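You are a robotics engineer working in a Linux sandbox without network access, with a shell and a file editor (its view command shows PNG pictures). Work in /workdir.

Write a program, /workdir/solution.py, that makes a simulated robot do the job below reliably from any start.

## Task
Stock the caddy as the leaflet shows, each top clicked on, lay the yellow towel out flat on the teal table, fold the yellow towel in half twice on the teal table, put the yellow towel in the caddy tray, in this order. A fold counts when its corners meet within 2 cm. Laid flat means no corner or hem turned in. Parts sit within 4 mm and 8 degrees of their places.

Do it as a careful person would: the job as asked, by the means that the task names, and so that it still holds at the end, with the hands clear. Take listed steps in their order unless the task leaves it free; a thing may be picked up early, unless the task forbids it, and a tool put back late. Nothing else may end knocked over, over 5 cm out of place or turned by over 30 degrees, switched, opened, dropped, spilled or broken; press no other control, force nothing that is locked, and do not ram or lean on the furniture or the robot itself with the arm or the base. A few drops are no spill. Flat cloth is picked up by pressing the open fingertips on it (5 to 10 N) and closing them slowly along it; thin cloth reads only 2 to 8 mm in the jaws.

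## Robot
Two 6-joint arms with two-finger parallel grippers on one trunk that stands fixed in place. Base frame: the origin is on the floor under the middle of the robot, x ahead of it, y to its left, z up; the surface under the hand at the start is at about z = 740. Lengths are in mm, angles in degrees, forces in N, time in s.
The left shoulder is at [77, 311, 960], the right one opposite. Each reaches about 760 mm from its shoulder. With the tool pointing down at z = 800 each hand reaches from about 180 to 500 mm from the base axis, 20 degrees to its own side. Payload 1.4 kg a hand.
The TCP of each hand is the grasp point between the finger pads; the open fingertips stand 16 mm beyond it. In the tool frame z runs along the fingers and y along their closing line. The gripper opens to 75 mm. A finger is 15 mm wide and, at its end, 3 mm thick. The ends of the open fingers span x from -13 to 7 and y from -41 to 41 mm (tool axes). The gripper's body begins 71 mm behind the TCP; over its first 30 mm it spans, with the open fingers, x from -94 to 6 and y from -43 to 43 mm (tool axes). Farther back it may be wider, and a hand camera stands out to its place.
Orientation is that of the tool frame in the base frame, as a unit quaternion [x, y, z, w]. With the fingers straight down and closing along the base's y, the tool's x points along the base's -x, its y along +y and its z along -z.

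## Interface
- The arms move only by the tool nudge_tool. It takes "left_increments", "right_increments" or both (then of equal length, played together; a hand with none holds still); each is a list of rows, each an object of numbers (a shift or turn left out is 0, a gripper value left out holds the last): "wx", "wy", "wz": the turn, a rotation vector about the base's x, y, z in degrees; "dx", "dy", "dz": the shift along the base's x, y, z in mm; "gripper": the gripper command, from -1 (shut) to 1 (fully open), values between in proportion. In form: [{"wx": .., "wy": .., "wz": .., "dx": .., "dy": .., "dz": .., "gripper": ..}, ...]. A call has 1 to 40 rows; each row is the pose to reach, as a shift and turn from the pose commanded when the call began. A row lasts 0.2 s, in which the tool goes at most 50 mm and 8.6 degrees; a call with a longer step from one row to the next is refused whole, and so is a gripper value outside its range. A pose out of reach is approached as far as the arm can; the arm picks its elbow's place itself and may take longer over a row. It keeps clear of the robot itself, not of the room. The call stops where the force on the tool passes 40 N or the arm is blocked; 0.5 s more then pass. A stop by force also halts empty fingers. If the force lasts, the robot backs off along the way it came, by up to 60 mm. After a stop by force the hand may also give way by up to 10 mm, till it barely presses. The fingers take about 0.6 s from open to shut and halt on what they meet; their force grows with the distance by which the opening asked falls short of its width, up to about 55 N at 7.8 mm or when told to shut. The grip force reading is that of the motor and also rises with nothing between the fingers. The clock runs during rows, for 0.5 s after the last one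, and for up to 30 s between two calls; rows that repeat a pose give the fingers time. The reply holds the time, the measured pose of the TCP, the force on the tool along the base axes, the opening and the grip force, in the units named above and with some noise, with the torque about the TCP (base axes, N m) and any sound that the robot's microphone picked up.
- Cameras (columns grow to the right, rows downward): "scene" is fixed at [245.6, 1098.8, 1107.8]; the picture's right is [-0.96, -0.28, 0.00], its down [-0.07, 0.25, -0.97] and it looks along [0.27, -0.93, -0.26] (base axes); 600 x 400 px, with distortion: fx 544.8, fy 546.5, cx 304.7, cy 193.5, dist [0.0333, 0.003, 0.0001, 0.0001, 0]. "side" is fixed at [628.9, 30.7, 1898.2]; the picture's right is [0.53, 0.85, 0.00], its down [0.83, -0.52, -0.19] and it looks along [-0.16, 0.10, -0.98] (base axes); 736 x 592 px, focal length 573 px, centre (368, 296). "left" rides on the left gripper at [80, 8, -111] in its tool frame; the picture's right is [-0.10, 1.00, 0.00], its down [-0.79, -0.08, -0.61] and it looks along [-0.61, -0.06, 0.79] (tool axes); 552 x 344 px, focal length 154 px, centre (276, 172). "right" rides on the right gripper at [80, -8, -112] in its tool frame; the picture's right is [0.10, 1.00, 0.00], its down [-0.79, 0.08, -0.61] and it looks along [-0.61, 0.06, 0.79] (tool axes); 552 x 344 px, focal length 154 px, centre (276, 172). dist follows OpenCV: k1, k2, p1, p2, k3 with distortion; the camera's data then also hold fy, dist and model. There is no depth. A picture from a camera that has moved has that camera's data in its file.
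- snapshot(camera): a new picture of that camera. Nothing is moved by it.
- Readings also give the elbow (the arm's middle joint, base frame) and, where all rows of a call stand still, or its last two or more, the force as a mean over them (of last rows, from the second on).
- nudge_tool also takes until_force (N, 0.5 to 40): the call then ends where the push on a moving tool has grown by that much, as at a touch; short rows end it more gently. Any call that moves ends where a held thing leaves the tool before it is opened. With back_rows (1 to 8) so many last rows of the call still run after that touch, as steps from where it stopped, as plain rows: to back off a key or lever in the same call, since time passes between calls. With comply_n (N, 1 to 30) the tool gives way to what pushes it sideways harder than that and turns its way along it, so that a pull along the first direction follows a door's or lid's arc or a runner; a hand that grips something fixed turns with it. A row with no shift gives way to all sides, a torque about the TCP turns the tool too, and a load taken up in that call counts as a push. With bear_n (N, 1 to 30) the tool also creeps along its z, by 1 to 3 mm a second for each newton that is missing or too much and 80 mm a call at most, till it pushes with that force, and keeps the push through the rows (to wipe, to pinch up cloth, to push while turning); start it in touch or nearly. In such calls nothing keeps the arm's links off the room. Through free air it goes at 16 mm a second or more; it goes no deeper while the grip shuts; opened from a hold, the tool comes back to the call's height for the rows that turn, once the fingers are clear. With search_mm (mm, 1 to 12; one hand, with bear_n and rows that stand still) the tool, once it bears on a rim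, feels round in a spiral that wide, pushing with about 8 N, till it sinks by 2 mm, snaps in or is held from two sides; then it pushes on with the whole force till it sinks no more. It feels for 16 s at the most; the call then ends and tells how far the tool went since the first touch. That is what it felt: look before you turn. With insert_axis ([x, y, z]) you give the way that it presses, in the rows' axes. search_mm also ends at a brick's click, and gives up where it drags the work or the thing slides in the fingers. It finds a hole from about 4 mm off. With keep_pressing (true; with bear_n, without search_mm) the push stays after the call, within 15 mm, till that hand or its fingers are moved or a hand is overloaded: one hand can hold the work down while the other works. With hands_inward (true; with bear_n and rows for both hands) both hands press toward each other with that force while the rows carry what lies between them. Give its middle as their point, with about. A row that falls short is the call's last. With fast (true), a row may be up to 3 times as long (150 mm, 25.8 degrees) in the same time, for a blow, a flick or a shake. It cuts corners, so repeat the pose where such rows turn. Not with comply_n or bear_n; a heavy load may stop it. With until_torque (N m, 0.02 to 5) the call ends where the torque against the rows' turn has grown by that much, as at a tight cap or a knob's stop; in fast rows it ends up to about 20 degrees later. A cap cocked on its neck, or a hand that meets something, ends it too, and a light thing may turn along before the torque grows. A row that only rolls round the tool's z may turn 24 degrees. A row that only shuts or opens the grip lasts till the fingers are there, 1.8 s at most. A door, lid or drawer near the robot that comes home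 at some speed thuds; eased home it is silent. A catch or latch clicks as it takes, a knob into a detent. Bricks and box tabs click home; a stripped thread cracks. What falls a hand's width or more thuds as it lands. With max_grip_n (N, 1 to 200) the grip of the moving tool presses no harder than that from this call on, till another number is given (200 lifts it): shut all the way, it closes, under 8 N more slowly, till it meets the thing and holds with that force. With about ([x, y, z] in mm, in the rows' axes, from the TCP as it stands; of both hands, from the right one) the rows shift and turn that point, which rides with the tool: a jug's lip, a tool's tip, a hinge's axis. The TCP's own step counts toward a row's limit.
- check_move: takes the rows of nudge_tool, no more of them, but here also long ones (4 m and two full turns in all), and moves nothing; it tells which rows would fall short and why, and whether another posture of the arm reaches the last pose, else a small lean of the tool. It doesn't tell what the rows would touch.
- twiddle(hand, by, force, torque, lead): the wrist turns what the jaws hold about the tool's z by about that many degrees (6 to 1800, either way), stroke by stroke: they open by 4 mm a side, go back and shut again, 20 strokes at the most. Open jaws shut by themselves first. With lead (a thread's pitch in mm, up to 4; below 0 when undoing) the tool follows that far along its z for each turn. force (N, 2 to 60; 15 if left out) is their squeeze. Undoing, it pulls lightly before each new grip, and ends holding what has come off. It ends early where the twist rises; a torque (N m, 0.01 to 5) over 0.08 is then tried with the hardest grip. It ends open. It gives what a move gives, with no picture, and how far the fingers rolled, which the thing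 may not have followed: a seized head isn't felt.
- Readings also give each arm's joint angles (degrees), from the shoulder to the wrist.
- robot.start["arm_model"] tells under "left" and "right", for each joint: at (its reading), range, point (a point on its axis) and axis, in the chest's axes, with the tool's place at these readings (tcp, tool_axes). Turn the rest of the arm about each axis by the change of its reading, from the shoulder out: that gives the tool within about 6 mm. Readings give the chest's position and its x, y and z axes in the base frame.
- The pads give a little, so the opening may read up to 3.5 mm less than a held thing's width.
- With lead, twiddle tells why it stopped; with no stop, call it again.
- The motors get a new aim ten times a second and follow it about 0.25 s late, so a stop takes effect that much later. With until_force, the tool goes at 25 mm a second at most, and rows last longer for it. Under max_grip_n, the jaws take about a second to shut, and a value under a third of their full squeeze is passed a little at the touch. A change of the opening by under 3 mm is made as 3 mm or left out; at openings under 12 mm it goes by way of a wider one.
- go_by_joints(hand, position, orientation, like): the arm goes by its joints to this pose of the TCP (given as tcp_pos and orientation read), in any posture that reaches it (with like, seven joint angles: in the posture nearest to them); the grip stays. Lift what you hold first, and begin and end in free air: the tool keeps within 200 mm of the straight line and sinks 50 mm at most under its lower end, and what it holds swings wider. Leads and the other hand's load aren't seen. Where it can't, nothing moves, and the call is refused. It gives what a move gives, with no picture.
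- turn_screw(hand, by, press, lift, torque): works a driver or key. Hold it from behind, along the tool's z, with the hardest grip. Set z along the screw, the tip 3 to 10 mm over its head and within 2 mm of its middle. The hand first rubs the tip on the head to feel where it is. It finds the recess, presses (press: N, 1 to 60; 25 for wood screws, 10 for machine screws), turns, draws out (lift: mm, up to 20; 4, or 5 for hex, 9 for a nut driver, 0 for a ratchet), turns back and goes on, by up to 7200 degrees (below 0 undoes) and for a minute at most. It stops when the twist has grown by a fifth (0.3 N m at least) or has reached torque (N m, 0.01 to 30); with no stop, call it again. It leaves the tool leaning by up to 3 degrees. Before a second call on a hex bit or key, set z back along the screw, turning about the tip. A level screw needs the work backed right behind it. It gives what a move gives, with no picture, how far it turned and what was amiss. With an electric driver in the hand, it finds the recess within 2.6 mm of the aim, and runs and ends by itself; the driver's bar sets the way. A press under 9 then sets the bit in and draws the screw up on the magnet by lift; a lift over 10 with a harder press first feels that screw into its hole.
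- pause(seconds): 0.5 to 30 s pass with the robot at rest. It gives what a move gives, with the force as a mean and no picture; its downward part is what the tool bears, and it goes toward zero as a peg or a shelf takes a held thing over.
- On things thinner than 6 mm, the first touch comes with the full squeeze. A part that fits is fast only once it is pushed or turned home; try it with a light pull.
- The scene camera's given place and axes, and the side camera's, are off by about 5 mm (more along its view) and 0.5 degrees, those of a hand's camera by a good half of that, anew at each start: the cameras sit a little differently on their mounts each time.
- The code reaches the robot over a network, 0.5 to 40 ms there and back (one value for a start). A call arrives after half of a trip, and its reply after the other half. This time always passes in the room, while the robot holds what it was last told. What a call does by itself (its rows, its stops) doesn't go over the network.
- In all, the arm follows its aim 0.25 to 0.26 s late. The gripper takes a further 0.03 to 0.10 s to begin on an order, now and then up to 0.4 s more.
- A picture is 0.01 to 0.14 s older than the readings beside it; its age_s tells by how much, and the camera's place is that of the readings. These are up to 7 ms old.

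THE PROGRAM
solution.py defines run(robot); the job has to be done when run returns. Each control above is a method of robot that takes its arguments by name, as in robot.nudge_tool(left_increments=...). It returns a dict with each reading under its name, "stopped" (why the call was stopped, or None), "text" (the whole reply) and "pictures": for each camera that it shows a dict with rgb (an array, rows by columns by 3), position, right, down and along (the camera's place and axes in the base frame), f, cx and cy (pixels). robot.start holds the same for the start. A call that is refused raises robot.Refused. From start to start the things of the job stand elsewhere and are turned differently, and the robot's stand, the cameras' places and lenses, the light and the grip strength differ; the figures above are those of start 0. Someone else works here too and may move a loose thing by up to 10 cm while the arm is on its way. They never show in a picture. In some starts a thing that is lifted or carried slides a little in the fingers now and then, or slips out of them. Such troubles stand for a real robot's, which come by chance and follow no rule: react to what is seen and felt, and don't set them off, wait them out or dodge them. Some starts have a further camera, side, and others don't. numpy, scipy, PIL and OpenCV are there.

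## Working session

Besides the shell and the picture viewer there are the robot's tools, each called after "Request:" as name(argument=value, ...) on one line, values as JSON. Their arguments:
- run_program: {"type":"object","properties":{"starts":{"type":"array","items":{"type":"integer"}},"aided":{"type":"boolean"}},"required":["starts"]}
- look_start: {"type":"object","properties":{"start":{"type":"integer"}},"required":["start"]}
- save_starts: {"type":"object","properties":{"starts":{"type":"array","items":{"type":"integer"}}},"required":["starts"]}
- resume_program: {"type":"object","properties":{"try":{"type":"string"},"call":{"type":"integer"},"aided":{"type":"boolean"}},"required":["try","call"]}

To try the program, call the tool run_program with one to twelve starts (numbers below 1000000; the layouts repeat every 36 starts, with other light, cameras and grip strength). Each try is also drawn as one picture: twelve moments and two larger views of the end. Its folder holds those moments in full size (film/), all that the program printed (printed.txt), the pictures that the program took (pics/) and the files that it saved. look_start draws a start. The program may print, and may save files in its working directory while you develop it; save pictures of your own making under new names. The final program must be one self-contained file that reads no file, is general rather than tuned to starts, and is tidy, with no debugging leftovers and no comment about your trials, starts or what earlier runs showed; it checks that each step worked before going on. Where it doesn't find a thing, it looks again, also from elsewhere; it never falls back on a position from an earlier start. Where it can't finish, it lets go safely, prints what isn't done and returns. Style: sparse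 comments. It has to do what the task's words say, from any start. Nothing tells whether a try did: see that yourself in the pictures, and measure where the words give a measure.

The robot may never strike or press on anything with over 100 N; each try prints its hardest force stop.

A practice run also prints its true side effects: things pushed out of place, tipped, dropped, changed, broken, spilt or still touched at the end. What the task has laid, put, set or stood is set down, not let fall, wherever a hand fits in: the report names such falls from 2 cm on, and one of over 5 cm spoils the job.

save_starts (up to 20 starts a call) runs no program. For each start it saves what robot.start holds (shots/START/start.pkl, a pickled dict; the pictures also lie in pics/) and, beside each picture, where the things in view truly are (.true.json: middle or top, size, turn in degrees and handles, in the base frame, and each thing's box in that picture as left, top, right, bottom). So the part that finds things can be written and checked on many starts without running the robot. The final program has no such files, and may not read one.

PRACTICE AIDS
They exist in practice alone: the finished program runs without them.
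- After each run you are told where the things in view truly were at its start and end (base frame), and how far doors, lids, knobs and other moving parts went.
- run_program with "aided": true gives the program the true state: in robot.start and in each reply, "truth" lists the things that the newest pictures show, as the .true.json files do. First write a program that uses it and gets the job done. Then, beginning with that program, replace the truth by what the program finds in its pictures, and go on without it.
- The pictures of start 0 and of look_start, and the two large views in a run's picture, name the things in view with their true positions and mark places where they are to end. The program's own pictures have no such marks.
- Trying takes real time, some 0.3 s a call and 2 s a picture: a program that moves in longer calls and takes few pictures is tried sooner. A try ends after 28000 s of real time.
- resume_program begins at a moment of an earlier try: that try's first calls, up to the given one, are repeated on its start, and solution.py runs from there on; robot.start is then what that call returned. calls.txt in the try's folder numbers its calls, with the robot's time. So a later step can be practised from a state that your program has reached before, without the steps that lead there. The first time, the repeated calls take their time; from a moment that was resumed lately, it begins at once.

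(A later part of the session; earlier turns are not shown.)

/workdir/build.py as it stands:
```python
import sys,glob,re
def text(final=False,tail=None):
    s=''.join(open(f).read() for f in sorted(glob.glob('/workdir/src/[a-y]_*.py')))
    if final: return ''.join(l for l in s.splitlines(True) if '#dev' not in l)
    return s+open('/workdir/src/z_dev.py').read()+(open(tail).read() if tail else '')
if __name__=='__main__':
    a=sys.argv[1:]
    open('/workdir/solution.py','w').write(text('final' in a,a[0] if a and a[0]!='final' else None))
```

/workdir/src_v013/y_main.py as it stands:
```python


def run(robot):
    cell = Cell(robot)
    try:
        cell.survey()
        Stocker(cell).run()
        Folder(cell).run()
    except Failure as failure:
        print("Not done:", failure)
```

```bash
cd /workdir && cat src/j_fold.py src/y_main.py src/z_dev.py
```

```text
class Folder(Handler):
    """Lays the towel flat, folds it twice and puts it in the tray."""

    def __init__(self, cell):
        super().__init__(cell)
        self.dropped, self.loose = np.zeros((0, 2)), heading(180)

    def run(self):
        folds, tries = 0, 0
        for count in range(24):
            if count > 11: break  #dev
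            checkpoint(self, "pass")  #dev
            self.look(160 if folds else 200)
            tries += 1
            if self.is_flat() and self.fold_once():
                folds, tries = 1, 0
            elif folds and tries < 4 and self.is_folded(1):
                folds = 2
                self.fold_again()
            elif folds == 2 and tries < 6 and self.is_folded(2):
                if self.stow() and self.is_stowed():
                    return
            else:
                folds = 0
                if not (self.is_folded(1, 45) or self.is_folded(2, 45)) or not self.peel():
                    self.improve()
        raise Failure("the towel would not come out right")

    def bounds(self):
        """How far left the towel may lie, and the x of its far hem when it is laid out."""
        far = max(self.cell.near_edge() + Shape.SIDE + 24, 590.0)
        limit = min(self.scene.caddy.world([[-113, -148, 0], [113, -148, 0]])[:, 1].min() - 45, 100 - (far - 590) / 2)
        while self.scene.leaflet and self.scene.leaflet.gap(at_height((far - 20, limit), 0)) < 75:
            limit -= 5
        return limit, far

    def is_flat(self):
        quad, sides, stray = self.shape.measure()
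        note("flat?", sides, "stray", stray, "area", self.shape.area / Shape.SIDE ** 2, quad and np.array([c.angle for c in quad]))  #dev
        return np.abs(sides - 328).max() < 18 and stray < 12.5 and self.shape.area > 0.955 * Shape.SIDE ** 2

    def is_folded(self, folds, within=22):
        quad, sides, stray = self.shape.measure()
        wanted = [170, 170, 330, 330] if folds == 1 else [172] * 4
        note("folded?", folds, sides, stray) if within < 30 else None  #dev
        return np.abs(np.sort(sides) - wanted).max() < within and stray < 0.8 * within

    def promise(self, a, b):
        """How likely two corners of the outline are the ends of one hem, and a hem that wasn't just tried."""
        count, distance = len(self.shape.outline), norm(a.xy - b.xy)
        rim = Shape.STEP * min((a.index - b.index) % count, (b.index - a.index) % count)
        straight = np.exp(-((distance - Shape.SIDE) / 20) ** 2 - ((rim - distance) / 20) ** 2)
        again = all((norm(self.dropped - corner.xy, axis=1) < 70).any() for corner in (a, b))
        return (a.likeness + b.likeness + 0.8 * min(distance / Shape.SIDE, 1) + straight * a.likeness * b.likeness
                - max(rim - Shape.SIDE - 30, 0) / 150 - max(distance - Shape.SIDE - 15, 0) / 40 - 0.8 * again)

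    def improve(self):
        shape, (limit, far) = self.shape, self.bounds()
        corners = shape.corners(160)
        pairs = sorted(((self.promise(*two), two) for two in itertools.combinations(corners, 2)
                        if norm(two[0].xy - two[1].xy) > 120), key=lambda item: -item[0])
        shift = np.array([far - 170 - shape.centre[0], limit - shape.outline[:, 1].max()])
        options = []
        for promise, two in pairs[:6]:
            if options and promise < max(option[0] for option in options):
                break
            for order in (two, two[::-1]):
                across = bearing(order[0].xy - order[1].xy)
                if abs(wrap(across - 90)) < 115:
                    cost, grips = self.pair(order, across - 90)
                    note("pair", promise, order[0].xy, order[1].xy, cost)  #dev
                    if grips:
                        options.append((promise - cost / 100 - 0.15 * (not self.trails(grips)), grips))
        merit, grips = max(options, key=lambda option: option[0], default=(-9, None))
        self.dropped = np.zeros((0, 2))
        if norm(shift) > 60 and pairs and merit < pairs[0][0] - 0.6 and self.drag(corners, shift):
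            return
        if grips:
            self.hang_out(grips)

    def drag(self, corners, shift):
        """Pulls the towel along by its leading corner."""
        for corner in sorted(corners, key=lambda corner: 0.5 * max(corner.angle - 100, 0) - corner.xy @ unit(shift)):
            options = [(cost + norm(corner.xy + shift - arm.model.base[:2]) / 20, arm, grip) for arm in self.cell.arms
                       for cost, grip in self.grips(arm, corner, corner.bite, 0.8 * (corner.angle > 125))[:1]]
            if options:
                _, arm, grip = min(options, key=lambda option: option[0])
                note("drag", arm.side, corner.xy, shift)  #dev
                self.cell.park(self.cell.other(arm))
                if self.take({arm: grip}):
                    end = grip.xy + shift
                    self.steer({arm: [(xy, 18, grip.yaw) for xy in line(grip.anchor, end, 5)[1:]] + [(end, 7, grip.yaw)]})
                    self.let_go({arm: -corner.inward})
                    self.last = self.last + shift
                return True
        return False

    def peel(self):
        """Opens a folded towel: skims it lower and lower till the uppermost corner is caught, and hangs it by that."""
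        corner = max(self.shape.quad(), key=lambda corner: corner.xy @ (self.loose + [0, 0.5]))
        options = self.grips(self.right, corner, 40, 0.6)
        for level in (22, 16, 9, 5)[2 * (self.shape.area > 0.4 * Shape.SIDE ** 2):]:
            note("peel", level)  #dev
            grip = self.take_one(self.right, [(cost, grip.at(corner.xy, level)) for cost, grip in options[:1]])
            if grip:
                self.spill(self.right, grip)
                return True
        return False

    def spill(self, arm, grip):
        """Lifts the towel with one hand till it hangs free, and trails it down onto the table."""
        limit, far = self.bounds()
        start, end = np.array([(far - 280, limit - 140), (far - 50, limit - 140)])
        places = [(grip.xy, 200), (grip.xy, 350), (grip.xy, 460), (start, 460), (start, 350)]
        places += [(xy, height) for xy, height in zip(line(start, end, 5)[1:], (260, 170, 80, 8))]
        if self.steer({arm: [(xy, height, grip.yaw) for xy, height in places]}):
            self.let_go({arm: heading(0)}, 15)
        else:
            self.abandon([arm])
        self.last = (start + end) / 2

    def trails(self, grips):
        """Whether the cloth lies on the robot's side of the hands, once these are side by side."""
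        left, right = grips[self.left].corner, grips[self.right].corner
        return cross(left.xy - right.xy, left.inward + right.inward) > 0

    def hang_out(self, grips):
        """Lifts the towel with both hands, draws it taut between them and drags it down onto the table."""
        grips = self.take(grips)
        if grips is None:
            return
        left, right = grips[self.left].anchor, grips[self.right].anchor
        middle, span, across = (left + right) / 2, norm(left - right), bearing(left - right)
        turned, (limit, far) = wrap(90 - across), self.bounds()

        def places(stations):
            return {arm: [(np.array(centre) + arm.sign * width / 2 * heading(across + share * turned), height,
                           grips[arm].yaw + share * turned) for centre, width, height, share in stations] for arm in grips}

        top = np.array([far - 290, limit - Shape.SIDE / 2])
        rise = [(middle + t * (top - middle), span, height, t) for t, height in ((0, 60), (0.25, 170), (0.6, 290), (1, 370))]
        good = self.steer(places(rise), 28)
        for _ in range(9):
            if not good:
                break
            asked = span + 22
            top[1] = limit - 20 - max(asked, 290) / 2
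            good = self.steer(places([(top, asked, 370, 1)]), 12, 2)
            span = norm(self.tip(self.left) - self.tip(self.right))
            if span < asked - 9:
                break
        note("stretch", asked, span, self.left.force, self.right.force) if good else None  #dev
        held(self, grips, "taut")  #dev
        y, drop = top[1], 325 if span < 360 else 255
        way = 1 if span < 360 and self.trails(grips) else -1
        start, end = (max(far - 410, 215), far - 22) if way > 0 else (far - 270 + drop, far - 305)
        stations = [((start, y), span, drop + 12, 1)]
        stations += [((x, y), span, height, 1) for x, height in line((start, drop + 12), (end - 35 * way, 25), 7)[1:]]
        note("lay", way, start, end)  #dev
        if good and self.steer(places(stations[:1]), 22, 3) and self.steer(places(stations[1:] + [((end, y), span, 7, 1)]), 20):
            held(self, grips, "laid")  #dev
            self.dropped = np.array([self.tip(arm)[:2] for arm in grips])
            self.let_go({arm: unit(np.array([way * (span < 360), arm.sign])) for arm in grips}, 18)
            self.last = np.array([end - way * drop * 0.45, y])
        else:
            self.abandon(grips)

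    def plan_fold(self):
        """The grips on the far or on the near hem, and the corners that they are to meet."""
        quad, plans = self.shape.quad(), []
        k = int(np.argmax([quad[k].xy[0] + quad[k - 1].xy[0] for k in range(4)]))
        far, near = (quad[k], quad[k - 1]), (quad[k - 3], quad[k - 2])
        for corners, partners, extra in ((far, near, 0), (near, far, 40)):
            if all(norm(corner.xy - arm.model.base[:2]) < 680 for arm, corner in zip(self.cell.arms, partners)):
                cost, grips = self.pair(corners, bearing(far[0].xy - far[1].xy) - 90)
                plans += [(cost + extra, grips, partners)] if grips else []
        note("fold plans", [round(plan[0]) for plan in plans])  #dev
        return min(plans, key=lambda plan: plan[0])[1:] if plans else None

    @staticmethod
    def arch(rim, anchor, goal, height):
        """The way of a fold that lays the rim onto the goal, and the fingertips' path as (progress, xy, height)."""
        way = unit(goal - rim)
        end = anchor + 2 * ((rim + goal) / 2 - anchor) @ way * way
        apex = 0.42 * norm(end - anchor)
        return way, [(t, anchor + t * (end - anchor), max(rise * apex, height))
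                     for t, rise in ((0.1, 0.3), (0.3, 0.72), (0.45, 1), (0.55, 1), (0.75, 0.65), (0.95, 0.25), (1, 0))]

    def turn_over(self, arm, grip, goal):
        """The poses that fold a gripped corner onto the goal, and the way that corner then points."""
        way, path = self.arch(grip.corner.xy, grip.anchor, goal, 10)
        twist, options = 2 * wrap(bearing(way) - grip.yaw - 90, 180), []
        for share, least in itertools.product((1, 0.75, 0.5, 0.25, 0), (24, 12, 0)):
            poses = [self.posture(arm, xy, height, grip.yaw + share * twist * min(1.2 * t, 1), least * (t > 0.5))
                     for t, xy, height in path]
            options.append((min(self.room(poses[4:]), 22), -len(options), poses))
            if options[-1][0] == 22:
                break
        note("arch", arm.side, "twist", twist, share, least, "end", path[-1][1])  #dev
        return max(options)[2], 2 * (grip.corner.inward @ way) * way - grip.corner.inward

    def fold_once(self):
        """Folds the flat towel in half. Returns False where it doesn't lie within the hands' reach.

        The upper half is laid a little to the left, as it will be the inner one of the second fold.
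        """
        plan = self.plan_fold()
        grips = plan and self.take(plan[0])
        if grips:
            self.loose = unit(sum(goal.xy - grips[arm].corner.xy for arm, goal in zip(grips, plan[1])))
            arches = {arm: self.turn_over(arm, grips[arm], goal.xy + 8 * self.loose + [0, 7]) for arm, goal in zip(grips, plan[1])}
            if self.carry({arm: poses for arm, (poses, _) in arches.items()}, 16):
                held(self, grips, "over")  #dev
                self.let_go({arm: way for arm, (_, way) in arches.items()})
                self.last = (self.last + (plan[1][0].xy + plan[1][1].xy) / 2) / 2
            else:
                self.abandon(grips)
        return bool(plan)

    @staticmethod
    def middles(shape, shift=0.0):
        """The middles of the outline's sides, from right to left."""
        quad = shape.quad() or []
        return sorted((Corner((a.xy + b.xy) / 2 + shift, [heading(bearing(b.xy - a.xy) + k) for k in (1, 179)])
                       for a, b in zip(quad, quad[1:] + quad[:1])), key=lambda middle: middle.xy[1])

    def relocate(self, arm, places):
        """Where the outline's corners that are expected at these places are, by a view of that hand alone."""
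        pose = self.cell.vantage(arm, places.mean(0) + [0, 50 * arm.sign], 190)
        if pose is None or arm.move(*arm.route(*pose, self.scene.obstacles())):
            return places
        shape = Shape([self.snap(arm)], Grid(places.mean(0) - 200, places.mean(0) + 200, 2))
        self.cell.park(arm)
        found = [min((corner.xy for corner in shape.corners()), key=lambda xy: norm(xy - place), default=place + 99)
                 for place in places]
        note("relocated", found - places, [true_corner(self, xy) for xy in found])  #dev
        return np.array(found) if norm(found - places, axis=1).max() < 45 else places

    def fold_again(self):
        """Draws the strip away from the caddy by its right end, and folds that end onto the left one.

        The hand holds it nearer to the loose corners, which would else flop over; the crease is stiffer.
        """
        checkpoint(self, "fold again")  #dev
        arm, aside = self.right, 25 * self.loose
        ends = np.array(sorted((corner.xy for corner in self.shape.quad()), key=lambda xy: xy[1])[2:])
        options = self.grips(arm, self.middles(self.shape, aside)[0], 44, 0.99, pile=4.5, tilts=(10, 18, 25, 0))
        grip = self.take_one(arm, options, lambda shape: self.middles(shape, aside))
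        if grip is None:
            return
        strip = ends.mean(0) + aside - grip.corner.xy
        shift = -strip * max(ends.mean(0)[1] - min(self.scene.caddy.xy[1] - 295, -142), 30) / strip[1]
        pull = shift - 0.14 * norm(shift) * self.loose
        swing = wrap(bearing(strip + shift - pull) - bearing(strip))
        drawn = [tip_pose(grip.anchor + t * pull, 12, turn(np.radians(t * swing) * UP) @ grip.attitude(14)) for t in (0.3, 0.6, 1)]
        self.last = self.last + shift
        if not self.carry({arm: drawn}, 18):
            return self.abandon([arm])
        goal, anchor = self.relocate(self.left, ends + shift).mean(0) + aside, self.tip(arm)[:2]
        held(self, [arm], "drawn")  #dev
        overhang = 7 + (norm(strip) - norm(goal - anchor)) / 2
        way, path = self.arch(anchor - overhang * unit(goal - anchor), anchor, goal, 13)
        twist = 1.5 * wrap(bearing(way) - grip.yaw - swing - 90, 180)
        poses = [tip_pose(xy, height, turn(np.radians(swing + t * twist) * UP) @ grip.attitude(14 - 59 * min(1.2 * t, 1)))
                 for t, xy, height in path]
        note("bends", [int(arm.model.bend(*pose)) for pose in poses], self.room(poses), "bite", norm(strip) - norm(goal - anchor), "goal", goal, "end", path[-1][1], "swing", swing, "twist", twist)  #dev
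        if not self.carry({arm: poses}, 14):
            return self.abandon([arm])
        held(self, [arm], "over")  #dev
        self.slip_off(arm, way)
        self.last = goal - aside - Shape.SIDE / 4 * way

    def stow(self):
        """Lifts the folded towel by its four left hems, and lays it into the tray with the crease first.

        Returns whether it was lifted.
        """
        checkpoint(self, "stow")  #dev
        arm, aside = self.left, 18 * self.loose
        options = self.grips(arm, self.middles(self.shape, aside)[-1], 50, 0.96, pile=12, tilts=(22, 30, 12, 2))
        grip = self.take_one(arm, options, lambda shape: self.middles(shape, aside))
        if grip is None:
            return False
        out = -grip.corner.inward

        def in_tray(*stations):
            caddy = self.scene.caddy
            R = attitude(np.degrees(caddy.pose[2]) + wrap(grip.yaw + 90 - bearing(out)), max(grip.tilt, 20))
            return [tip_pose(caddy.world(np.add(Caddy.TRAY, [cross(aside, out), y, 0])), height,
                             swung(R, -unit(R[:2, 1]), lean)) for y, height, lean in stations]

        lift = [tip_pose(grip.anchor + shift * out, height, grip.attitude(lean))
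                for shift, height, lean in ((-10, 70, 40), (-15, 150, 35), (20, 215, 30), (70, 275, 25))]
        if not self.carry({arm: lift + arm.arc(lift[-1], *in_tray((-78, 275, 5)))}, 20, 3):
            self.abandon([arm])
            return True
        self.cell.recheck_caddy(self.snap(arm))
        held(self, [arm], "carried")  #dev
        down = in_tray((-78, 275, 5), (-78, 215, 0), (-78, 145, 0), (-44, 134, 10), (-8, 112, 25), (14, 82, 38), (29, 48, 42), (36, 22, 42))
        note("bends", [int(arm.model.bend(*pose)) for pose in lift + down], [round(self.room([pose], 12)) for pose in down])  #dev
        self.carry({arm: down}, 14)
        held(self, [arm], "in tray")  #dev
        self.slip_off(arm, heading(np.degrees(self.scene.caddy.pose[2]) + 90), 1.0)
        return True

    def on_caddy(self):
        """The places on the caddy that the towel covers, counted from the tray's middle, and the area there."""
        caddy = self.scene.caddy
        tray = caddy.world(Caddy.TRAY)[:2]
        self.cell.park(self.right)
        self.views = []
        for shift, turned in (((-20, -10), 0), ((0, 30), -30)):
            pose = self.cell.vantage(self.left, tray + shift, 200, turned)
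            if pose and not self.cell.go(self.left, *pose, OPEN):
                self.views.append(self.snap(self.left))
        grid = Grid(tray - 220, tray + 220, 3)
        yellow, seen = grid.average(self.views, lambda view: view.shade("yellow"), 30, 0.02)
        covered = cv2.morphologyEx(np.uint8((yellow > 0.5 * seen) & (seen > 0.5)), cv2.MORPH_OPEN, disc(2)) > 0
        self.last = tray; show(self, "end")  #dev
        return (caddy.local(grid.points(0)[covered]) - Caddy.TRAY)[:, :2], covered.sum() * grid.step ** 2

    def is_stowed(self):
        """Whether the towel lies folded in the tray. Where it lies there otherwise, it is taken out again."""
        for _ in range(3):
            places, area = self.on_caddy()
            aside = np.abs(places).max(1, initial=0)
            note("stowed?", area ** 0.5, np.percentile(places, [1, 99], axis=0).T if area else "")  #dev
            if 150 ** 2 < area < 198 ** 2 and np.mean(aside < 116) > 0.97:
                return True
            if np.sum(aside < 65) < 100:
                break
            xy = self.scene.caddy.world(np.r_[np.median(places[aside < 65], axis=0), 0] + Caddy.TRAY)[:2]
            grip = Grip(Corner(xy + [0, 20], (heading(-45), heading(-135))), 0, 20, 45)
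            if not self.cell.go(self.left, *grip.pose(70), grip.opening) and self.shut({self.left: grip}):
                self.spill(self.left, grip)
                break
        return False


def run(robot):
    cell, left = Cell(robot), ["stock the caddy", "lay the towel flat, fold it twice and put it in the tray"]
    try:
        cell.survey()
        for worker in (Stocker, Folder):
            worker(cell).run()
            left.pop(0)
    except (Failure, robot.Refused) as failure:
        print("Not done: %s (%s)." % ("; ".join(left), failure))
    try:
        cell.withdraw()
    except (Failure, robot.Refused) as failure:
        print("The hands are not parked (%s)." % failure)


import os, pickle, time, traceback
DEV = {'t0': time.time(), 'log': None, 'n': 0, 'time': 0}
cv2.setNumThreads(1)
np.set_printoptions(precision=1, suppress=True, linewidth=200)


def note(*words):
    text = ' '.join('%.2f' % w if isinstance(w, (float, np.floating)) else str(w) for w in words)
    print('[%d %.0fs %.0fr]' % (DEV['n'], DEV['time'], time.time() - DEV['t0']), text, file=DEV['log'], flush=True)


def keep(name, rgb):
    if DEV['log'] or DEV.get('dir'):
        cv2.imwrite(os.path.join(DEV.get('dir', '.'), '%04d_%s.png' % (DEV['n'], name)), np.clip(rgb, 0, 255).astype(np.uint8)[..., ::-1])


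class Recorder:
    def __init__(self, robot):
        self.robot, self.start, self.Refused = robot, robot.start, robot.Refused
        self.file = open('calls.pkl', 'wb'); DEV['log'] = open('notes.txt', 'w'); self.put('start', {}, robot.start)

    def put(self, name, args, reply):
        r = dict(reply)
        if 'truth' in r: DEV['truth'] = {t['name']: t for t in r['truth']}
        DEV['time'] = r.get('time', DEV['time'])
        r['pictures'] = {k: dict(p, rgb=cv2.imencode('.png', p['rgb'])[1]) for k, p in r.get('pictures', {}).items()}
        pickle.dump((name, args, r), self.file); self.file.flush()

    def __getattr__(self, name):
        def call(**args):
            DEV['n'] += 1
            try: reply = getattr(self.robot, name)(**args)
            except self.Refused as e:
                self.put(name, args, {'refused': str(e)}); note('REFUSED', e); raise
            self.put(name, args, reply)
            return reply
        return call


_run = globals().get('run')


def run(robot):
    robot = Recorder(robot)
    try: globals().get('trial', _run)(robot)
    except Exception:
        note(traceback.format_exc()); print(traceback.format_exc()[-300:])


NAMES = {'tin': 'wax tin', 'applicator': 'wax applicator', 'bottle': 'polish bottle', 'lid': 'wax tin lid', 'cap': 'polish cap', 'grip': 'applicator grip'}


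def _offset(self):
    t = DEV.get('truth', {}).get('waxing caddy')
    if t and self.scene.caddy: DEV['off'] = np.r_[self.scene.caddy.xy - t['centre'][:2], 0]
    return DEV.get('off', np.zeros(3))


def _truth(self, name, foot, view=None, held=False):
    t = DEV.get('truth', {}).get(NAMES[name])
    if not t: return ''
    return 'true-est %s tilt %s' % (np.r_[t['centre'][:2], t['centre'][2] - t['size'][2] / 2] + _offset(self) - foot, t.get('tilt'))


def _report(self, tag):
    s = self.scene
    note(tag, 'caddy', s.caddy.pose, 'off', _offset(self), 'leaflet', s.leaflet and s.leaflet.pose, {k: p.xy for k, p in s.parts.items()})


Cell.truth, Cell.report = _truth, _report


class _Out(pickle.Pickler):
    def persistent_id(self, obj):
        if isinstance(obj, type) and globals().get(obj.__name__) is obj: return obj.__name__
        if isinstance(obj, Recorder) or type(obj).__name__ == 'Replay': return 'robot'
        if isinstance(obj, np.ndarray) and obj.ndim > 1 and obj.size > 150000: return 'none'


def checkpoint(state, tag=''):
    if DEV['log']:
        with open('state_%04d.pkl' % DEV['n'], 'wb') as f: _Out(f).dump(state)
        note('checkpoint', tag)


def restore(path, robot):
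    class In(pickle.Unpickler):
        def persistent_load(self, name): return robot if name == 'robot' else None if name == 'none' else globals()[name]
    DEV['n'] = int(path[-8:-4])
    return In(open(path, 'rb')).load()


def _towel(h):
    t = DEV.get('truth', {}).get('yellow towel')
    return (np.array(t['own_corners']) + _offset(h.cell) - [0, 0, TABLE], t) if t else (None, None)


def true_corner(h, xy):
    c, t = _towel(h)
    if c is None: return ''
    k = int(np.argmin(norm(c[:, :2] - xy, axis=1)))
    return 'true %d at %s' % (k, np.r_[c[k, :2] - xy, c[k, 2]])


def _flat(c): return ' '.join('(%d %d %d)' % tuple(p) for p in c.round())


def held(h, grips, tag):
    for arm in grips: keep(tag.replace(' ', '') + '_' + arm.side, arm.snap().rgb)
    try: keep(tag.replace(' ', '') + '_scene', h.rig.call('snapshot', camera='scene')['pictures']['scene']['rgb']) if tag in ('taut', 'over', 'carried') else None
    except Exception: pass
    c, t = _towel(h)
    note(tag, [(arm.side, arm.width, (h.tip(arm) - [0, 0, TABLE]).round()) for arm in grips], '' if c is None else _flat(c))


def show(h, tag):
    c, t = _towel(h); s = h.shape
    g = Grid(h.last - 250, h.last + 250, 1.25)
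    im = np.ascontiguousarray(np.clip(g.average(h.views, lambda v: v.rgb, 3, 0.001)[0], 0, 255).astype(np.uint8))
    f = lambda p: tuple(np.int32(g.cells(p[:2]) + .5))
    if tag != 'end':
        for p in s.outline: cv2.circle(im, f(p), 0, (255, 0, 0), -1)
        for k in s.corners(160): cv2.putText(im, '%d' % k.angle, f(k.xy - 22 * k.inward + [4, -12]), 0, .4, (0, 0, 0))
    if c is not None:
        for k, p in enumerate(c): cv2.circle(im, f(p), 2, (0, 0, 255), 1); cv2.putText(im, '%d:%d' % (k, p[2]), f(p + [-8 * (k - 1.5), 4, 0]), 0, .35, (255, 255, 255))
        note(tag, _flat(c), 'open', t['lies_open'], 'top', t['top_z'] - TABLE, 'area', s.area / 332 ** 2, 'SPREAD', max(norm((a - b)[:2]) for a in c for b in c))
    keep(tag, im)
    if c is not None and t['lies_open'] < 0.6 and s.measure()[2] < 25 or tag == 'end':
        with open('views_%04d.pkl' % DEV['n'], 'wb') as f: pickle.dump([(np.uint8(v.rgb), np.uint8(v.clear), v.p, v.R, v.focal, v.centre) for v in h.views] + [[k.xy for k in s.quad() or []], c], f)
```

```bash
cd /workdir && python3 build.py && python3 -c "import solution" && rm -rf src_v026 && cp -r src src_v026
```

```text
(no output)
```

Request:
run_program(starts=[0,1,2,3,4,5,6,12,15,18,22,27], aided=true)

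```text
start 0: the program ran to its end; ended at 1083 s after 590 calls; force stops 0; side effects: none; picture: runs/026_start0/film.png
truly, at the start (base frame, mm): wax tin middle [382.0, 108.0, 760.0], turned 0.0 degrees; wax applicator middle [652.0, 172.0, 759.0], turned -18.0 degrees; polish bottle middle [520.0, 111.0, 789.0], turned -108.0 degrees; wax tin lid middle [603.0, -18.0, 746.0], turned 128.0 degrees; polish cap middle [366.0, -45.0, 750.0], turned -174.0 degrees; applicator grip middle [449.0, 77.0, 754.0], turned 172.0 degrees; yellow towel middle [484.0, -262.0, 760.0], its own corners [[474.0, -260.0, 742.0], [427.0, -414.0, 764.0], [571.0, -333.0, 761.0], [520.0, -117.0, 743.0]], 36% lying open; teal table top [591.0, 0.0, 740.0], turned -90.0 degrees; caddy tray top [420.0, 340.0, 748.0], turned -90.0 degrees; waxing caddy middle [420.0, 305.0, 755.0], turned -90.0 degrees
truly, at the end (base frame, mm): wax tin middle [349.0, 193.0, 768.0], turned -10.0 degrees; wax applicator middle [420.0, 191.0, 767.0], turned -53.0 degrees; polish bottle middle [491.0, 192.0, 797.0], turned -81.0 degrees; wax tin lid middle [349.0, 193.0, 784.0], turned 161.0 degrees; polish cap middle [491.0, 192.0, 842.0], turned -139.0 degrees; applicator grip middle [420.0, 191.0, 790.0], turned -174.0 degrees; yellow towel middle [439.0, -66.0, 745.0], its own corners [[613.0, -218.0, 743.0], [285.0, -226.0, 748.0], [281.0, 90.0, 762.0], [567.0, 105.0, 743.0]], 92% lying open; teal table top [591.0, 0.0, 740.0], turned -90.0 degrees; caddy tray top [420.0, 340.0, 748.0], turned -90.0 degrees; waxing caddy middle [420.0, 305.0, 755.0], turned -90.0 degrees
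Not done: lay the towel flat, fold it twice and put it in the tray (the towel would not come out right).

start 1: the program ran to its end; ended at 636 s after 378 calls; force stops 0; side effects: none; picture: runs/026_start1/film.png
truly, at the start (base frame, mm): wax tin middle [453.0, -47.0, 760.0], turned 180.0 degrees; wax applicator middle [251.0, 84.0, 759.0], turned 173.0 degrees; polish bottle middle [398.0, 85.0, 789.0], turned -176.0 degrees; wax tin lid middle [370.0, -4.0, 746.0], turned 10.0 degrees; polish cap middle [296.0, 28.0, 750.0], turned 14.0 degrees; applicator grip middle [491.0, 131.0, 754.0], turned -27.0 degrees; yellow towel middle [350.0, -308.0, 762.0], its own corners [[354.0, -295.0, 743.0], [233.0, -405.0, 755.0], [391.0, -390.0, 783.0], [445.0, -209.0, 744.0]], 29% lying open; teal table top [491.0, 0.0, 740.0], turned -90.0 degrees; caddy tray top [320.0, 340.0, 748.0], turned -90.0 degrees; waxing caddy middle [320.0, 305.0, 755.0], turned -90.0 degrees
truly, at the end (base frame, mm): wax tin middle [248.0, 193.0, 768.0], turned 146.0 degrees; wax applicator middle [321.0, 192.0, 767.0], turned -148.0 degrees; polish bottle middle [383.0, 186.0, 801.0], turned -169.0 degrees; wax tin lid middle [248.0, 193.0, 784.0], turned -35.0 degrees; polish cap middle [372.0, 180.0, 845.0], turned 18.0 degrees; applicator grip middle [321.0, 192.0, 790.0], turned -119.0 degrees; yellow towel middle [324.0, -215.0, 752.0], its own corners [[232.0, -140.0, 752.0], [274.0, -135.0, 757.0], [266.0, -149.0, 764.0], [225.0, -137.0, 746.0]], 28% lying open; teal table top [491.0, 0.0, 740.0], turned -90.0 degrees; caddy tray top [320.0, 340.0, 748.0], turned -90.0 degrees; waxing caddy middle [320.0, 305.0, 755.0], turned -90.0 degrees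; leaflet middle [600.0, 447.0, 873.0], turned -93.0 degrees
Not done: lay the towel flat, fold it twice and put it in the tray (no free way for the right hand).

start 2: the program ran to its end; ended at 437 s after 276 calls; force stops 0; side effects: none; picture: runs/026_start2/film.png
truly, at the start (base frame, mm): wax tin middle [636.0, -157.0, 760.0], turned -37.0 degrees; wax applicator middle [383.0, -191.0, 759.0], turned 64.0 degrees; polish bottle middle [556.0, 4.0, 789.0], turned -73.0 degrees; wax tin lid middle [475.0, -114.0, 746.0], turned 28.0 degrees; polish cap middle [345.0, -83.0, 750.0], turned -77.0 degrees; applicator grip middle [573.0, -86.0, 754.0], turned -3.0 degrees; yellow towel middle [450.0, -425.0, 761.0], its own corners [[450.0, -418.0, 742.0], [383.0, -529.0, 764.0], [519.0, -501.0, 770.0], [494.0, -282.0, 743.0]], 34% lying open; teal table top [541.0, -150.0, 740.0], turned -90.0 degrees; caddy tray top [370.0, 190.0, 748.0], turned -90.0 degrees; waxing caddy middle [370.0, 155.0, 755.0], turned -90.0 degrees
truly, at the end (base frame, mm): wax tin middle [298.0, 43.0, 768.0], turned 43.0 degrees; wax applicator middle [370.0, 43.0, 767.0], turned 83.0 degrees; polish bottle middle [442.0, 43.0, 797.0], turned -76.0 degrees; wax tin lid middle [298.0, 43.0, 784.0], turned -2.0 degrees; polish cap middle [442.0, 43.0, 842.0], turned -58.0 degrees; applicator grip middle [370.0, 43.0, 790.0], turned 76.0 degrees; yellow towel middle [315.0, -202.0, 752.0], its own corners [[243.0, -122.0, 743.0], [244.0, -131.0, 765.0], [236.0, -124.0, 764.0], [237.0, -123.0, 748.0]], 26% lying open; teal table top [541.0, -150.0, 740.0], turned -90.0 degrees; waxing caddy middle [370.0, 155.0, 755.0], turned -90.0 degrees
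Not done: lay the towel flat, fold it twice and put it in the tray (no free way for the right hand).

start 3: the program ran to its end; ended at 820 s after 483 calls; force stops 0; side effects: none; picture: runs/026_start3/film.png
truly, at the start (base frame, mm): wax tin middle [300.0, 143.0, 760.0], turned 19.0 degrees; wax applicator middle [495.0, 80.0, 759.0], turned -177.0 degrees; polish bottle middle [265.0, 5.0, 789.0], turned -171.0 degrees; wax tin lid middle [420.0, 87.0, 746.0], turned -86.0 degrees; polish cap middle [367.0, 1.0, 750.0], turned 164.0 degrees; applicator grip middle [199.0, 134.0, 754.0], turned 93.0 degrees; yellow towel middle [334.0, -258.0, 761.0], its own corners [[336.0, -256.0, 742.0], [286.0, -397.0, 743.0], [429.0, -332.0, 753.0], [367.0, -108.0, 743.0]], 35% lying open; teal table top [491.0, 50.0, 740.0], turned -90.0 degrees; caddy tray top [320.0, 390.0, 748.0], turned -90.0 degrees; waxing caddy middle [320.0, 355.0, 755.0], turned -90.0 degrees; leaflet middle [636.0, 372.0, 873.0], turned -93.0 degrees
truly, at the end (base frame, mm): wax tin middle [248.0, 243.0, 768.0], turned 6.0 degrees; wax applicator middle [319.0, 241.0, 767.0], turned -146.0 degrees; polish bottle middle [393.0, 242.0, 797.0], turned -125.0 degrees; wax tin lid middle [248.0, 243.0, 784.0], turned -148.0 degrees; polish cap middle [393.0, 242.0, 842.0], turned -161.0 degrees; applicator grip middle [319.0, 241.0, 790.0], turned 36.0 degrees; yellow towel middle [338.0, -206.0, 752.0], its own corners [[251.0, -133.0, 757.0], [263.0, -137.0, 762.0], [261.0, -134.0, 743.0], [259.0, -129.0, 750.0]], 27% lying open; teal table top [491.0, 50.0, 740.0], turned -90.0 degrees; caddy tray top [320.0, 390.0, 748.0], turned -90.0 degrees; waxing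 caddy middle [320.0, 355.0, 755.0], turned -90.0 degrees; leaflet middle [636.0, 372.0, 873.0], turned -93.0 degrees
Not done: lay the towel flat, fold it twice and put it in the tray (the towel would not come out right).

start 4: the program ran to its end; ended at 516 s after 339 calls; force stops 0; side effects: none; picture: runs/026_start4/film.png
truly, at the start (base frame, mm): wax tin middle [393.0, -69.0, 760.0], turned 145.0 degrees; wax applicator middle [433.0, 62.0, 759.0], turned 13.0 degrees; polish bottle middle [515.0, 84.0, 789.0], turned -35.0 degrees; wax tin lid middle [542.0, -6.0, 746.0], turned -95.0 degrees; polish cap middle [662.0, -65.0, 750.0], turned 154.0 degrees; applicator grip middle [641.0, 38.0, 754.0], turned -167.0 degrees; yellow towel middle [506.0, -260.0, 758.0], its own corners [[504.0, -254.0, 743.0], [470.0, -413.0, 743.0], [637.0, -328.0, 743.0], [534.0, -105.0, 743.0]], 39% lying open; teal table top [641.0, 0.0, 740.0], turned -90.0 degrees; caddy tray top [470.0, 340.0, 748.0], turned -90.0 degrees; waxing caddy middle [470.0, 305.0, 755.0], turned -90.0 degrees
truly, at the end (base frame, mm): wax tin middle [398.0, 193.0, 768.0], turned 146.0 degrees; wax applicator middle [471.0, 192.0, 767.0], turned 46.0 degrees; polish bottle middle [543.0, 192.0, 797.0], turned -23.0 degrees; wax tin lid middle [398.0, 193.0, 784.0], turned -125.0 degrees; polish cap middle [543.0, 192.0, 842.0], turned -134.0 degrees; applicator grip middle [471.0, 192.0, 790.0], turned -158.0 degrees; yellow towel middle [470.0, 337.0, 763.0], its own corners [[409.0, 414.0, 769.0], [394.0, 413.0, 753.0], [399.0, 421.0, 751.0], [446.0, 391.0, 752.0]], 25% lying open; teal table top [641.0, 0.0, 740.0], turned -90.0 degrees; caddy tray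 top [470.0, 340.0, 748.0], turned -90.0 degrees; waxing caddy middle [470.0, 305.0, 755.0], turned -90.0 degrees

start 5: the program ran to its end; ended at 801 s after 429 calls; force stops 0; side effects: none; picture: runs/026_start5/film.png
truly, at the start (base frame, mm): wax tin middle [319.0, 152.0, 760.0], turned 83.0 degrees; wax applicator middle [598.0, 13.0, 759.0], turned 107.0 degrees; polish bottle middle [521.0, 123.0, 789.0], turned 114.0 degrees; wax tin lid middle [391.0, 65.0, 746.0], turned 131.0 degrees; polish cap middle [359.0, -47.0, 750.0], turned 43.0 degrees; applicator grip middle [391.0, 166.0, 754.0], turned 180.0 degrees; yellow towel middle [450.0, -236.0, 762.0], its own corners [[446.0, -222.0, 743.0], [428.0, -378.0, 743.0], [548.0, -271.0, 767.0], [436.0, -70.0, 743.0]], 32% lying open; teal table top [541.0, 50.0, 740.0], turned -90.0 degrees; caddy tray top [370.0, 390.0, 748.0], turned -90.0 degrees; waxing caddy middle [370.0, 355.0, 755.0], turned -90.0 degrees; leaflet middle [611.0, 411.0, 873.0], turned -95.0 degrees
truly, at the end (base frame, mm): wax tin middle [299.0, 243.0, 768.0], turned 70.0 degrees; wax applicator middle [370.0, 241.0, 767.0], turned 123.0 degrees; polish bottle middle [442.0, 242.0, 797.0], turned 124.0 degrees; wax tin lid middle [299.0, 243.0, 784.0], turned 154.0 degrees; polish cap middle [442.0, 242.0, 842.0], turned 80.0 degrees; applicator grip middle [370.0, 241.0, 790.0], turned -153.0 degrees; yellow towel middle [422.0, 3.0, 757.0], its own corners [[435.0, -95.0, 758.0], [315.0, 22.0, 767.0], [296.0, -14.0, 743.0], [326.0, 52.0, 748.0]], 26% lying open; teal table top [541.0, 50.0, 740.0], turned -90.0 degrees; caddy tray top [370.0, 390.0, 748.0], turned -90.0 degrees; waxing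 caddy middle [370.0, 355.0, 755.0], turned -90.0 degrees; leaflet middle [611.0, 411.0, 873.0], turned -95.0 degrees
Not done: lay the towel flat, fold it twice and put it in the tray (the towel would not come out right).

start 6: the program ran to its end; ended at 423 s after 283 calls; force stops 0; side effects: none; picture: runs/026_start6/film.png
truly, at the start (base frame, mm): wax tin middle [408.0, 51.0, 760.0], turned 51.0 degrees; wax applicator middle [492.0, -54.0, 759.0], turned -90.0 degrees; polish bottle middle [561.0, 113.0, 789.0], turned 72.0 degrees; wax tin lid middle [344.0, -53.0, 746.0], turned -87.0 degrees; polish cap middle [250.0, -9.0, 750.0], turned 172.0 degrees; applicator grip middle [265.0, -84.0, 754.0], turned -42.0 degrees; yellow towel middle [368.0, -283.0, 760.0], its own corners [[370.0, -282.0, 743.0], [299.0, -427.0, 746.0], [451.0, -365.0, 743.0], [419.0, -139.0, 743.0]], 36% lying open; teal table top [541.0, -50.0, 740.0], turned -90.0 degrees; caddy tray top [370.0, 290.0, 748.0], turned -90.0 degrees; waxing caddy middle [370.0, 255.0, 755.0], turned -90.0 degrees
truly, at the end (base frame, mm): wax tin middle [298.0, 142.0, 768.0], turned 38.0 degrees; wax applicator middle [371.0, 142.0, 767.0], turned -80.0 degrees; polish bottle middle [442.0, 142.0, 797.0], turned 72.0 degrees; wax tin lid middle [298.0, 142.0, 784.0], turned -69.0 degrees; polish cap middle [442.0, 142.0, 842.0], turned -151.0 degrees; applicator grip middle [371.0, 142.0, 790.0], turned -8.0 degrees; yellow towel middle [362.0, 314.0, 765.0], its own corners [[271.0, 343.0, 791.0], [280.0, 363.0, 763.0], [281.0, 347.0, 761.0], [288.0, 380.0, 751.0]], 24% lying open; teal table top [541.0, -50.0, 740.0], turned -90.0 degrees; caddy tray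 top [370.0, 290.0, 748.0], turned -90.0 degrees; waxing caddy middle [370.0, 255.0, 755.0], turned -90.0 degrees

start 12: the program ran to its end; ended at 478 s after 312 calls; force stops 0; side effects: none; picture: runs/026_start12/film.png
truly, at the start (base frame, mm): wax tin middle [594.0, 9.0, 760.0], turned -84.0 degrees; wax applicator middle [352.0, -172.0, 759.0], turned -154.0 degrees; polish bottle middle [493.0, -17.0, 789.0], turned 85.0 degrees; wax tin lid middle [580.0, -131.0, 746.0], turned 56.0 degrees; polish cap middle [282.0, -22.0, 750.0], turned -131.0 degrees; applicator grip middle [260.0, -243.0, 754.0], turned -145.0 degrees; yellow towel middle [386.0, -383.0, 762.0], its own corners [[391.0, -398.0, 743.0], [283.0, -458.0, 751.0], [387.0, -489.0, 755.0], [499.0, -285.0, 743.0]], 31% lying open; teal table top [541.0, -100.0, 740.0], turned -90.0 degrees; caddy tray top [370.0, 240.0, 748.0], turned -90.0 degrees; waxing caddy middle [370.0, 205.0, 755.0], turned -90.0 degrees; leaflet middle [674.0, 308.0, 873.0], turned -82.0 degrees
truly, at the end (base frame, mm): wax tin middle [299.0, 91.0, 768.0], turned -58.0 degrees; wax applicator middle [371.0, 92.0, 767.0], turned -133.0 degrees; polish bottle middle [442.0, 93.0, 797.0], turned 93.0 degrees; wax tin lid middle [299.0, 91.0, 784.0], turned 17.0 degrees; polish cap middle [442.0, 93.0, 842.0], turned -105.0 degrees; applicator grip middle [371.0, 92.0, 790.0], turned -109.0 degrees; yellow towel middle [373.0, 244.0, 763.0], its own corners [[300.0, 317.0, 751.0], [283.0, 308.0, 769.0], [291.0, 318.0, 761.0], [304.0, 324.0, 755.0]], 25% lying open; teal table top [541.0, -100.0, 740.0], turned -90.0 degrees; caddy tray top [370.0, 240.0, 748.0], turned -90.0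 degrees; waxing caddy middle [370.0, 205.0, 755.0], turned -90.0 degrees; leaflet middle [674.0, 308.0, 873.0], turned -82.0 degrees

start 15: the program ran to its end; ended at 865 s after 492 calls; force stops 0; side effects: none; picture: runs/026_start15/film.png
truly, at the start (base frame, mm): wax tin middle [472.0, -56.0, 760.0], turned 91.0 degrees; wax applicator middle [279.0, -165.0, 759.0], turned 37.0 degrees; polish bottle middle [356.0, -88.0, 789.0], turned 84.0 degrees; wax tin lid middle [443.0, -169.0, 746.0], turned 59.0 degrees; polish cap middle [534.0, -95.0, 750.0], turned 118.0 degrees; applicator grip middle [206.0, -72.0, 754.0], turned 10.0 degrees; yellow towel middle [350.0, -427.0, 763.0], its own corners [[351.0, -413.0, 743.0], [307.0, -553.0, 746.0], [431.0, -504.0, 765.0], [407.0, -286.0, 743.0]], 32% lying open; teal table top [491.0, -150.0, 740.0], turned -90.0 degrees; caddy tray top [320.0, 190.0, 748.0], turned -90.0 degrees; waxing caddy middle [320.0, 155.0, 755.0], turned -90.0 degrees
truly, at the end (base frame, mm): wax tin middle [247.0, 43.0, 768.0], turned 33.0 degrees; wax applicator middle [320.0, 43.0, 767.0], turned 72.0 degrees; polish bottle middle [392.0, 43.0, 797.0], turned 100.0 degrees; wax tin lid middle [247.0, 43.0, 784.0], turned 64.0 degrees; polish cap middle [392.0, 43.0, 842.0], turned 174.0 degrees; applicator grip middle [320.0, 43.0, 790.0], turned -26.0 degrees; yellow towel middle [342.0, -198.0, 752.0], its own corners [[262.0, -132.0, 762.0], [250.0, -129.0, 751.0], [257.0, -129.0, 748.0], [261.0, -127.0, 743.0]], 26% lying open; teal table top [491.0, -150.0, 740.0], turned -90.0 degrees; caddy tray top [320.0, 190.0, 748.0], turned -90.0 degrees; waxing caddy middle [320.0, 155.0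, 755.0], turned -90.0 degrees; leaflet middle [622.0, 265.0, 873.0], turned -93.0 degrees
Not done: lay the towel flat, fold it twice and put it in the tray (the towel would not come out right).

start 18: the program ran to its end; ended at 402 s after 261 calls; force stops 0; side effects: none; picture: runs/026_start18/film.png
truly, at the start (base frame, mm): wax tin middle [435.0, 205.0, 760.0], turned -82.0 degrees; wax applicator middle [298.0, 147.0, 759.0], turned 13.0 degrees; polish bottle middle [538.0, 116.0, 789.0], turned 142.0 degrees; wax tin lid middle [652.0, 163.0, 746.0], turned 30.0 degrees; polish cap middle [451.0, 68.0, 750.0], turned -2.0 degrees; applicator grip middle [426.0, 126.0, 754.0], turned 81.0 degrees; yellow towel middle [474.0, -172.0, 759.0], its own corners [[467.0, -170.0, 742.0], [414.0, -322.0, 743.0], [565.0, -242.0, 748.0], [512.0, -24.0, 743.0]], 39% lying open; teal table top [591.0, 100.0, 740.0], turned -90.0 degrees; caddy tray top [420.0, 440.0, 748.0], turned -90.0 degrees; waxing caddy middle [420.0, 405.0, 755.0], turned -90.0 degrees
truly, at the end (base frame, mm): wax tin middle [355.0, 302.0, 768.0], turned -97.0 degrees; wax applicator middle [424.0, 306.0, 772.0], turned 49.0 degrees; polish bottle middle [501.0, 315.0, 800.0], turned 162.0 degrees; wax tin lid middle [355.0, 302.0, 784.0], turned -15.0 degrees; polish cap middle [506.0, 324.0, 845.0], turned 29.0 degrees; applicator grip middle [422.0, 310.0, 795.0], turned 109.0 degrees; yellow towel middle [462.0, 490.0, 775.0], its own corners [[397.0, 536.0, 773.0], [399.0, 543.0, 789.0], [445.0, 592.0, 775.0], [457.0, 586.0, 774.0]], 20% lying open; teal table top [591.0, 100.0, 740.0], turned -90.0 degrees; caddy tray top [420.0, 452.0, 748.0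], turned -88.0 degrees; waxing caddy middle [422.0, 417.0, 755.0], turned -88.0 degrees; leaflet middle [720.0, 500.0, 873.0], turned -87.0 degrees
Not done: lay the towel flat, fold it twice and put it in the tray (no free way for the left hand).
The hands are not parked (no free way for the left hand).

start 22: the program ran to its end; ended at 883 s after 494 calls; force stops 0; side effects: none; picture: runs/026_start22/film.png
truly, at the start (base frame, mm): wax tin middle [407.0, -58.0, 760.0], turned 60.0 degrees; wax applicator middle [583.0, -83.0, 759.0], turned -60.0 degrees; polish bottle middle [314.0, -51.0, 789.0], turned -20.0 degrees; wax tin lid middle [593.0, -193.0, 746.0], turned -128.0 degrees; polish cap middle [310.0, -177.0, 750.0], turned -24.0 degrees; applicator grip middle [337.0, -277.0, 754.0], turned -151.0 degrees; yellow towel middle [380.0, -392.0, 763.0], its own corners [[392.0, -392.0, 743.0], [316.0, -500.0, 750.0], [433.0, -476.0, 764.0], [470.0, -283.0, 743.0]], 28% lying open; teal table top [591.0, -150.0, 740.0], turned -90.0 degrees; caddy tray top [420.0, 190.0, 748.0], turned -90.0 degrees; waxing caddy middle [420.0, 155.0, 755.0], turned -90.0 degrees
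truly, at the end (base frame, mm): wax tin middle [348.0, 43.0, 768.0], turned 63.0 degrees; wax applicator middle [420.0, 41.0, 767.0], turned -8.0 degrees; polish bottle middle [491.0, 42.0, 797.0], turned 3.0 degrees; wax tin lid middle [348.0, 43.0, 784.0], turned -156.0 degrees; polish cap middle [491.0, 42.0, 842.0], turned 8.0 degrees; applicator grip middle [420.0, 41.0, 790.0], turned -77.0 degrees; yellow towel middle [352.0, -203.0, 752.0], its own corners [[263.0, -140.0, 759.0], [268.0, -132.0, 759.0], [269.0, -133.0, 745.0], [269.0, -143.0, 768.0]], 26% lying open; teal table top [591.0, -150.0, 740.0], turned -90.0 degrees; caddy tray top [420.0, 190.0, 748.0], turned -90.0 degrees; waxing caddy middle [420.0, 155.0, 755.0], turned -90.0 degrees
Not done: lay the towel flat, fold it twice and put it in the tray (the towel would not come out right).

start 27: the program ran to its end; ended at 473 s after 295 calls; force stops 0; side effects: none; picture: runs/026_start27/film.png
truly, at the start (base frame, mm): wax tin middle [556.0, 148.0, 760.0], turned -15.0 degrees; wax applicator middle [419.0, -24.0, 759.0], turned -153.0 degrees; polish bottle middle [722.0, 80.0, 789.0], turned -124.0 degrees; wax tin lid middle [589.0, 34.0, 746.0], turned -99.0 degrees; polish cap middle [365.0, 111.0, 750.0], turned 121.0 degrees; applicator grip middle [450.0, 59.0, 754.0], turned -23.0 degrees; yellow towel middle [555.0, -204.0, 761.0], its own corners [[564.0, -210.0, 743.0], [430.0, -293.0, 753.0], [583.0, -288.0, 780.0], [653.0, -107.0, 743.0]], 31% lying open; teal table top [641.0, 50.0, 740.0], turned -90.0 degrees; caddy tray top [470.0, 390.0, 748.0], turned -90.0 degrees; waxing caddy middle [470.0, 355.0, 755.0], turned -90.0 degrees
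truly, at the end (base frame, mm): wax tin middle [397.0, 242.0, 768.0], turned -32.0 degrees; wax applicator middle [470.0, 243.0, 767.0], turned -120.0 degrees; polish bottle middle [542.0, 243.0, 797.0], turned -127.0 degrees; wax tin lid middle [397.0, 242.0, 784.0], turned -127.0 degrees; polish cap middle [542.0, 243.0, 842.0], turned 145.0 degrees; applicator grip middle [470.0, 243.0, 790.0], turned 1.0 degrees; yellow towel middle [470.0, 402.0, 765.0], its own corners [[420.0, 479.0, 751.0], [385.0, 464.0, 781.0], [393.0, 477.0, 766.0], [402.0, 479.0, 761.0]], 25% lying open; teal table top [641.0, 50.0, 740.0], turned -90.0 degrees; caddy tray top [470.0, 390.0, 748.0], turned -90.0 degrees; waxing caddy middle [470.0, 355.0, 755.0], turned -90.0 degrees
```

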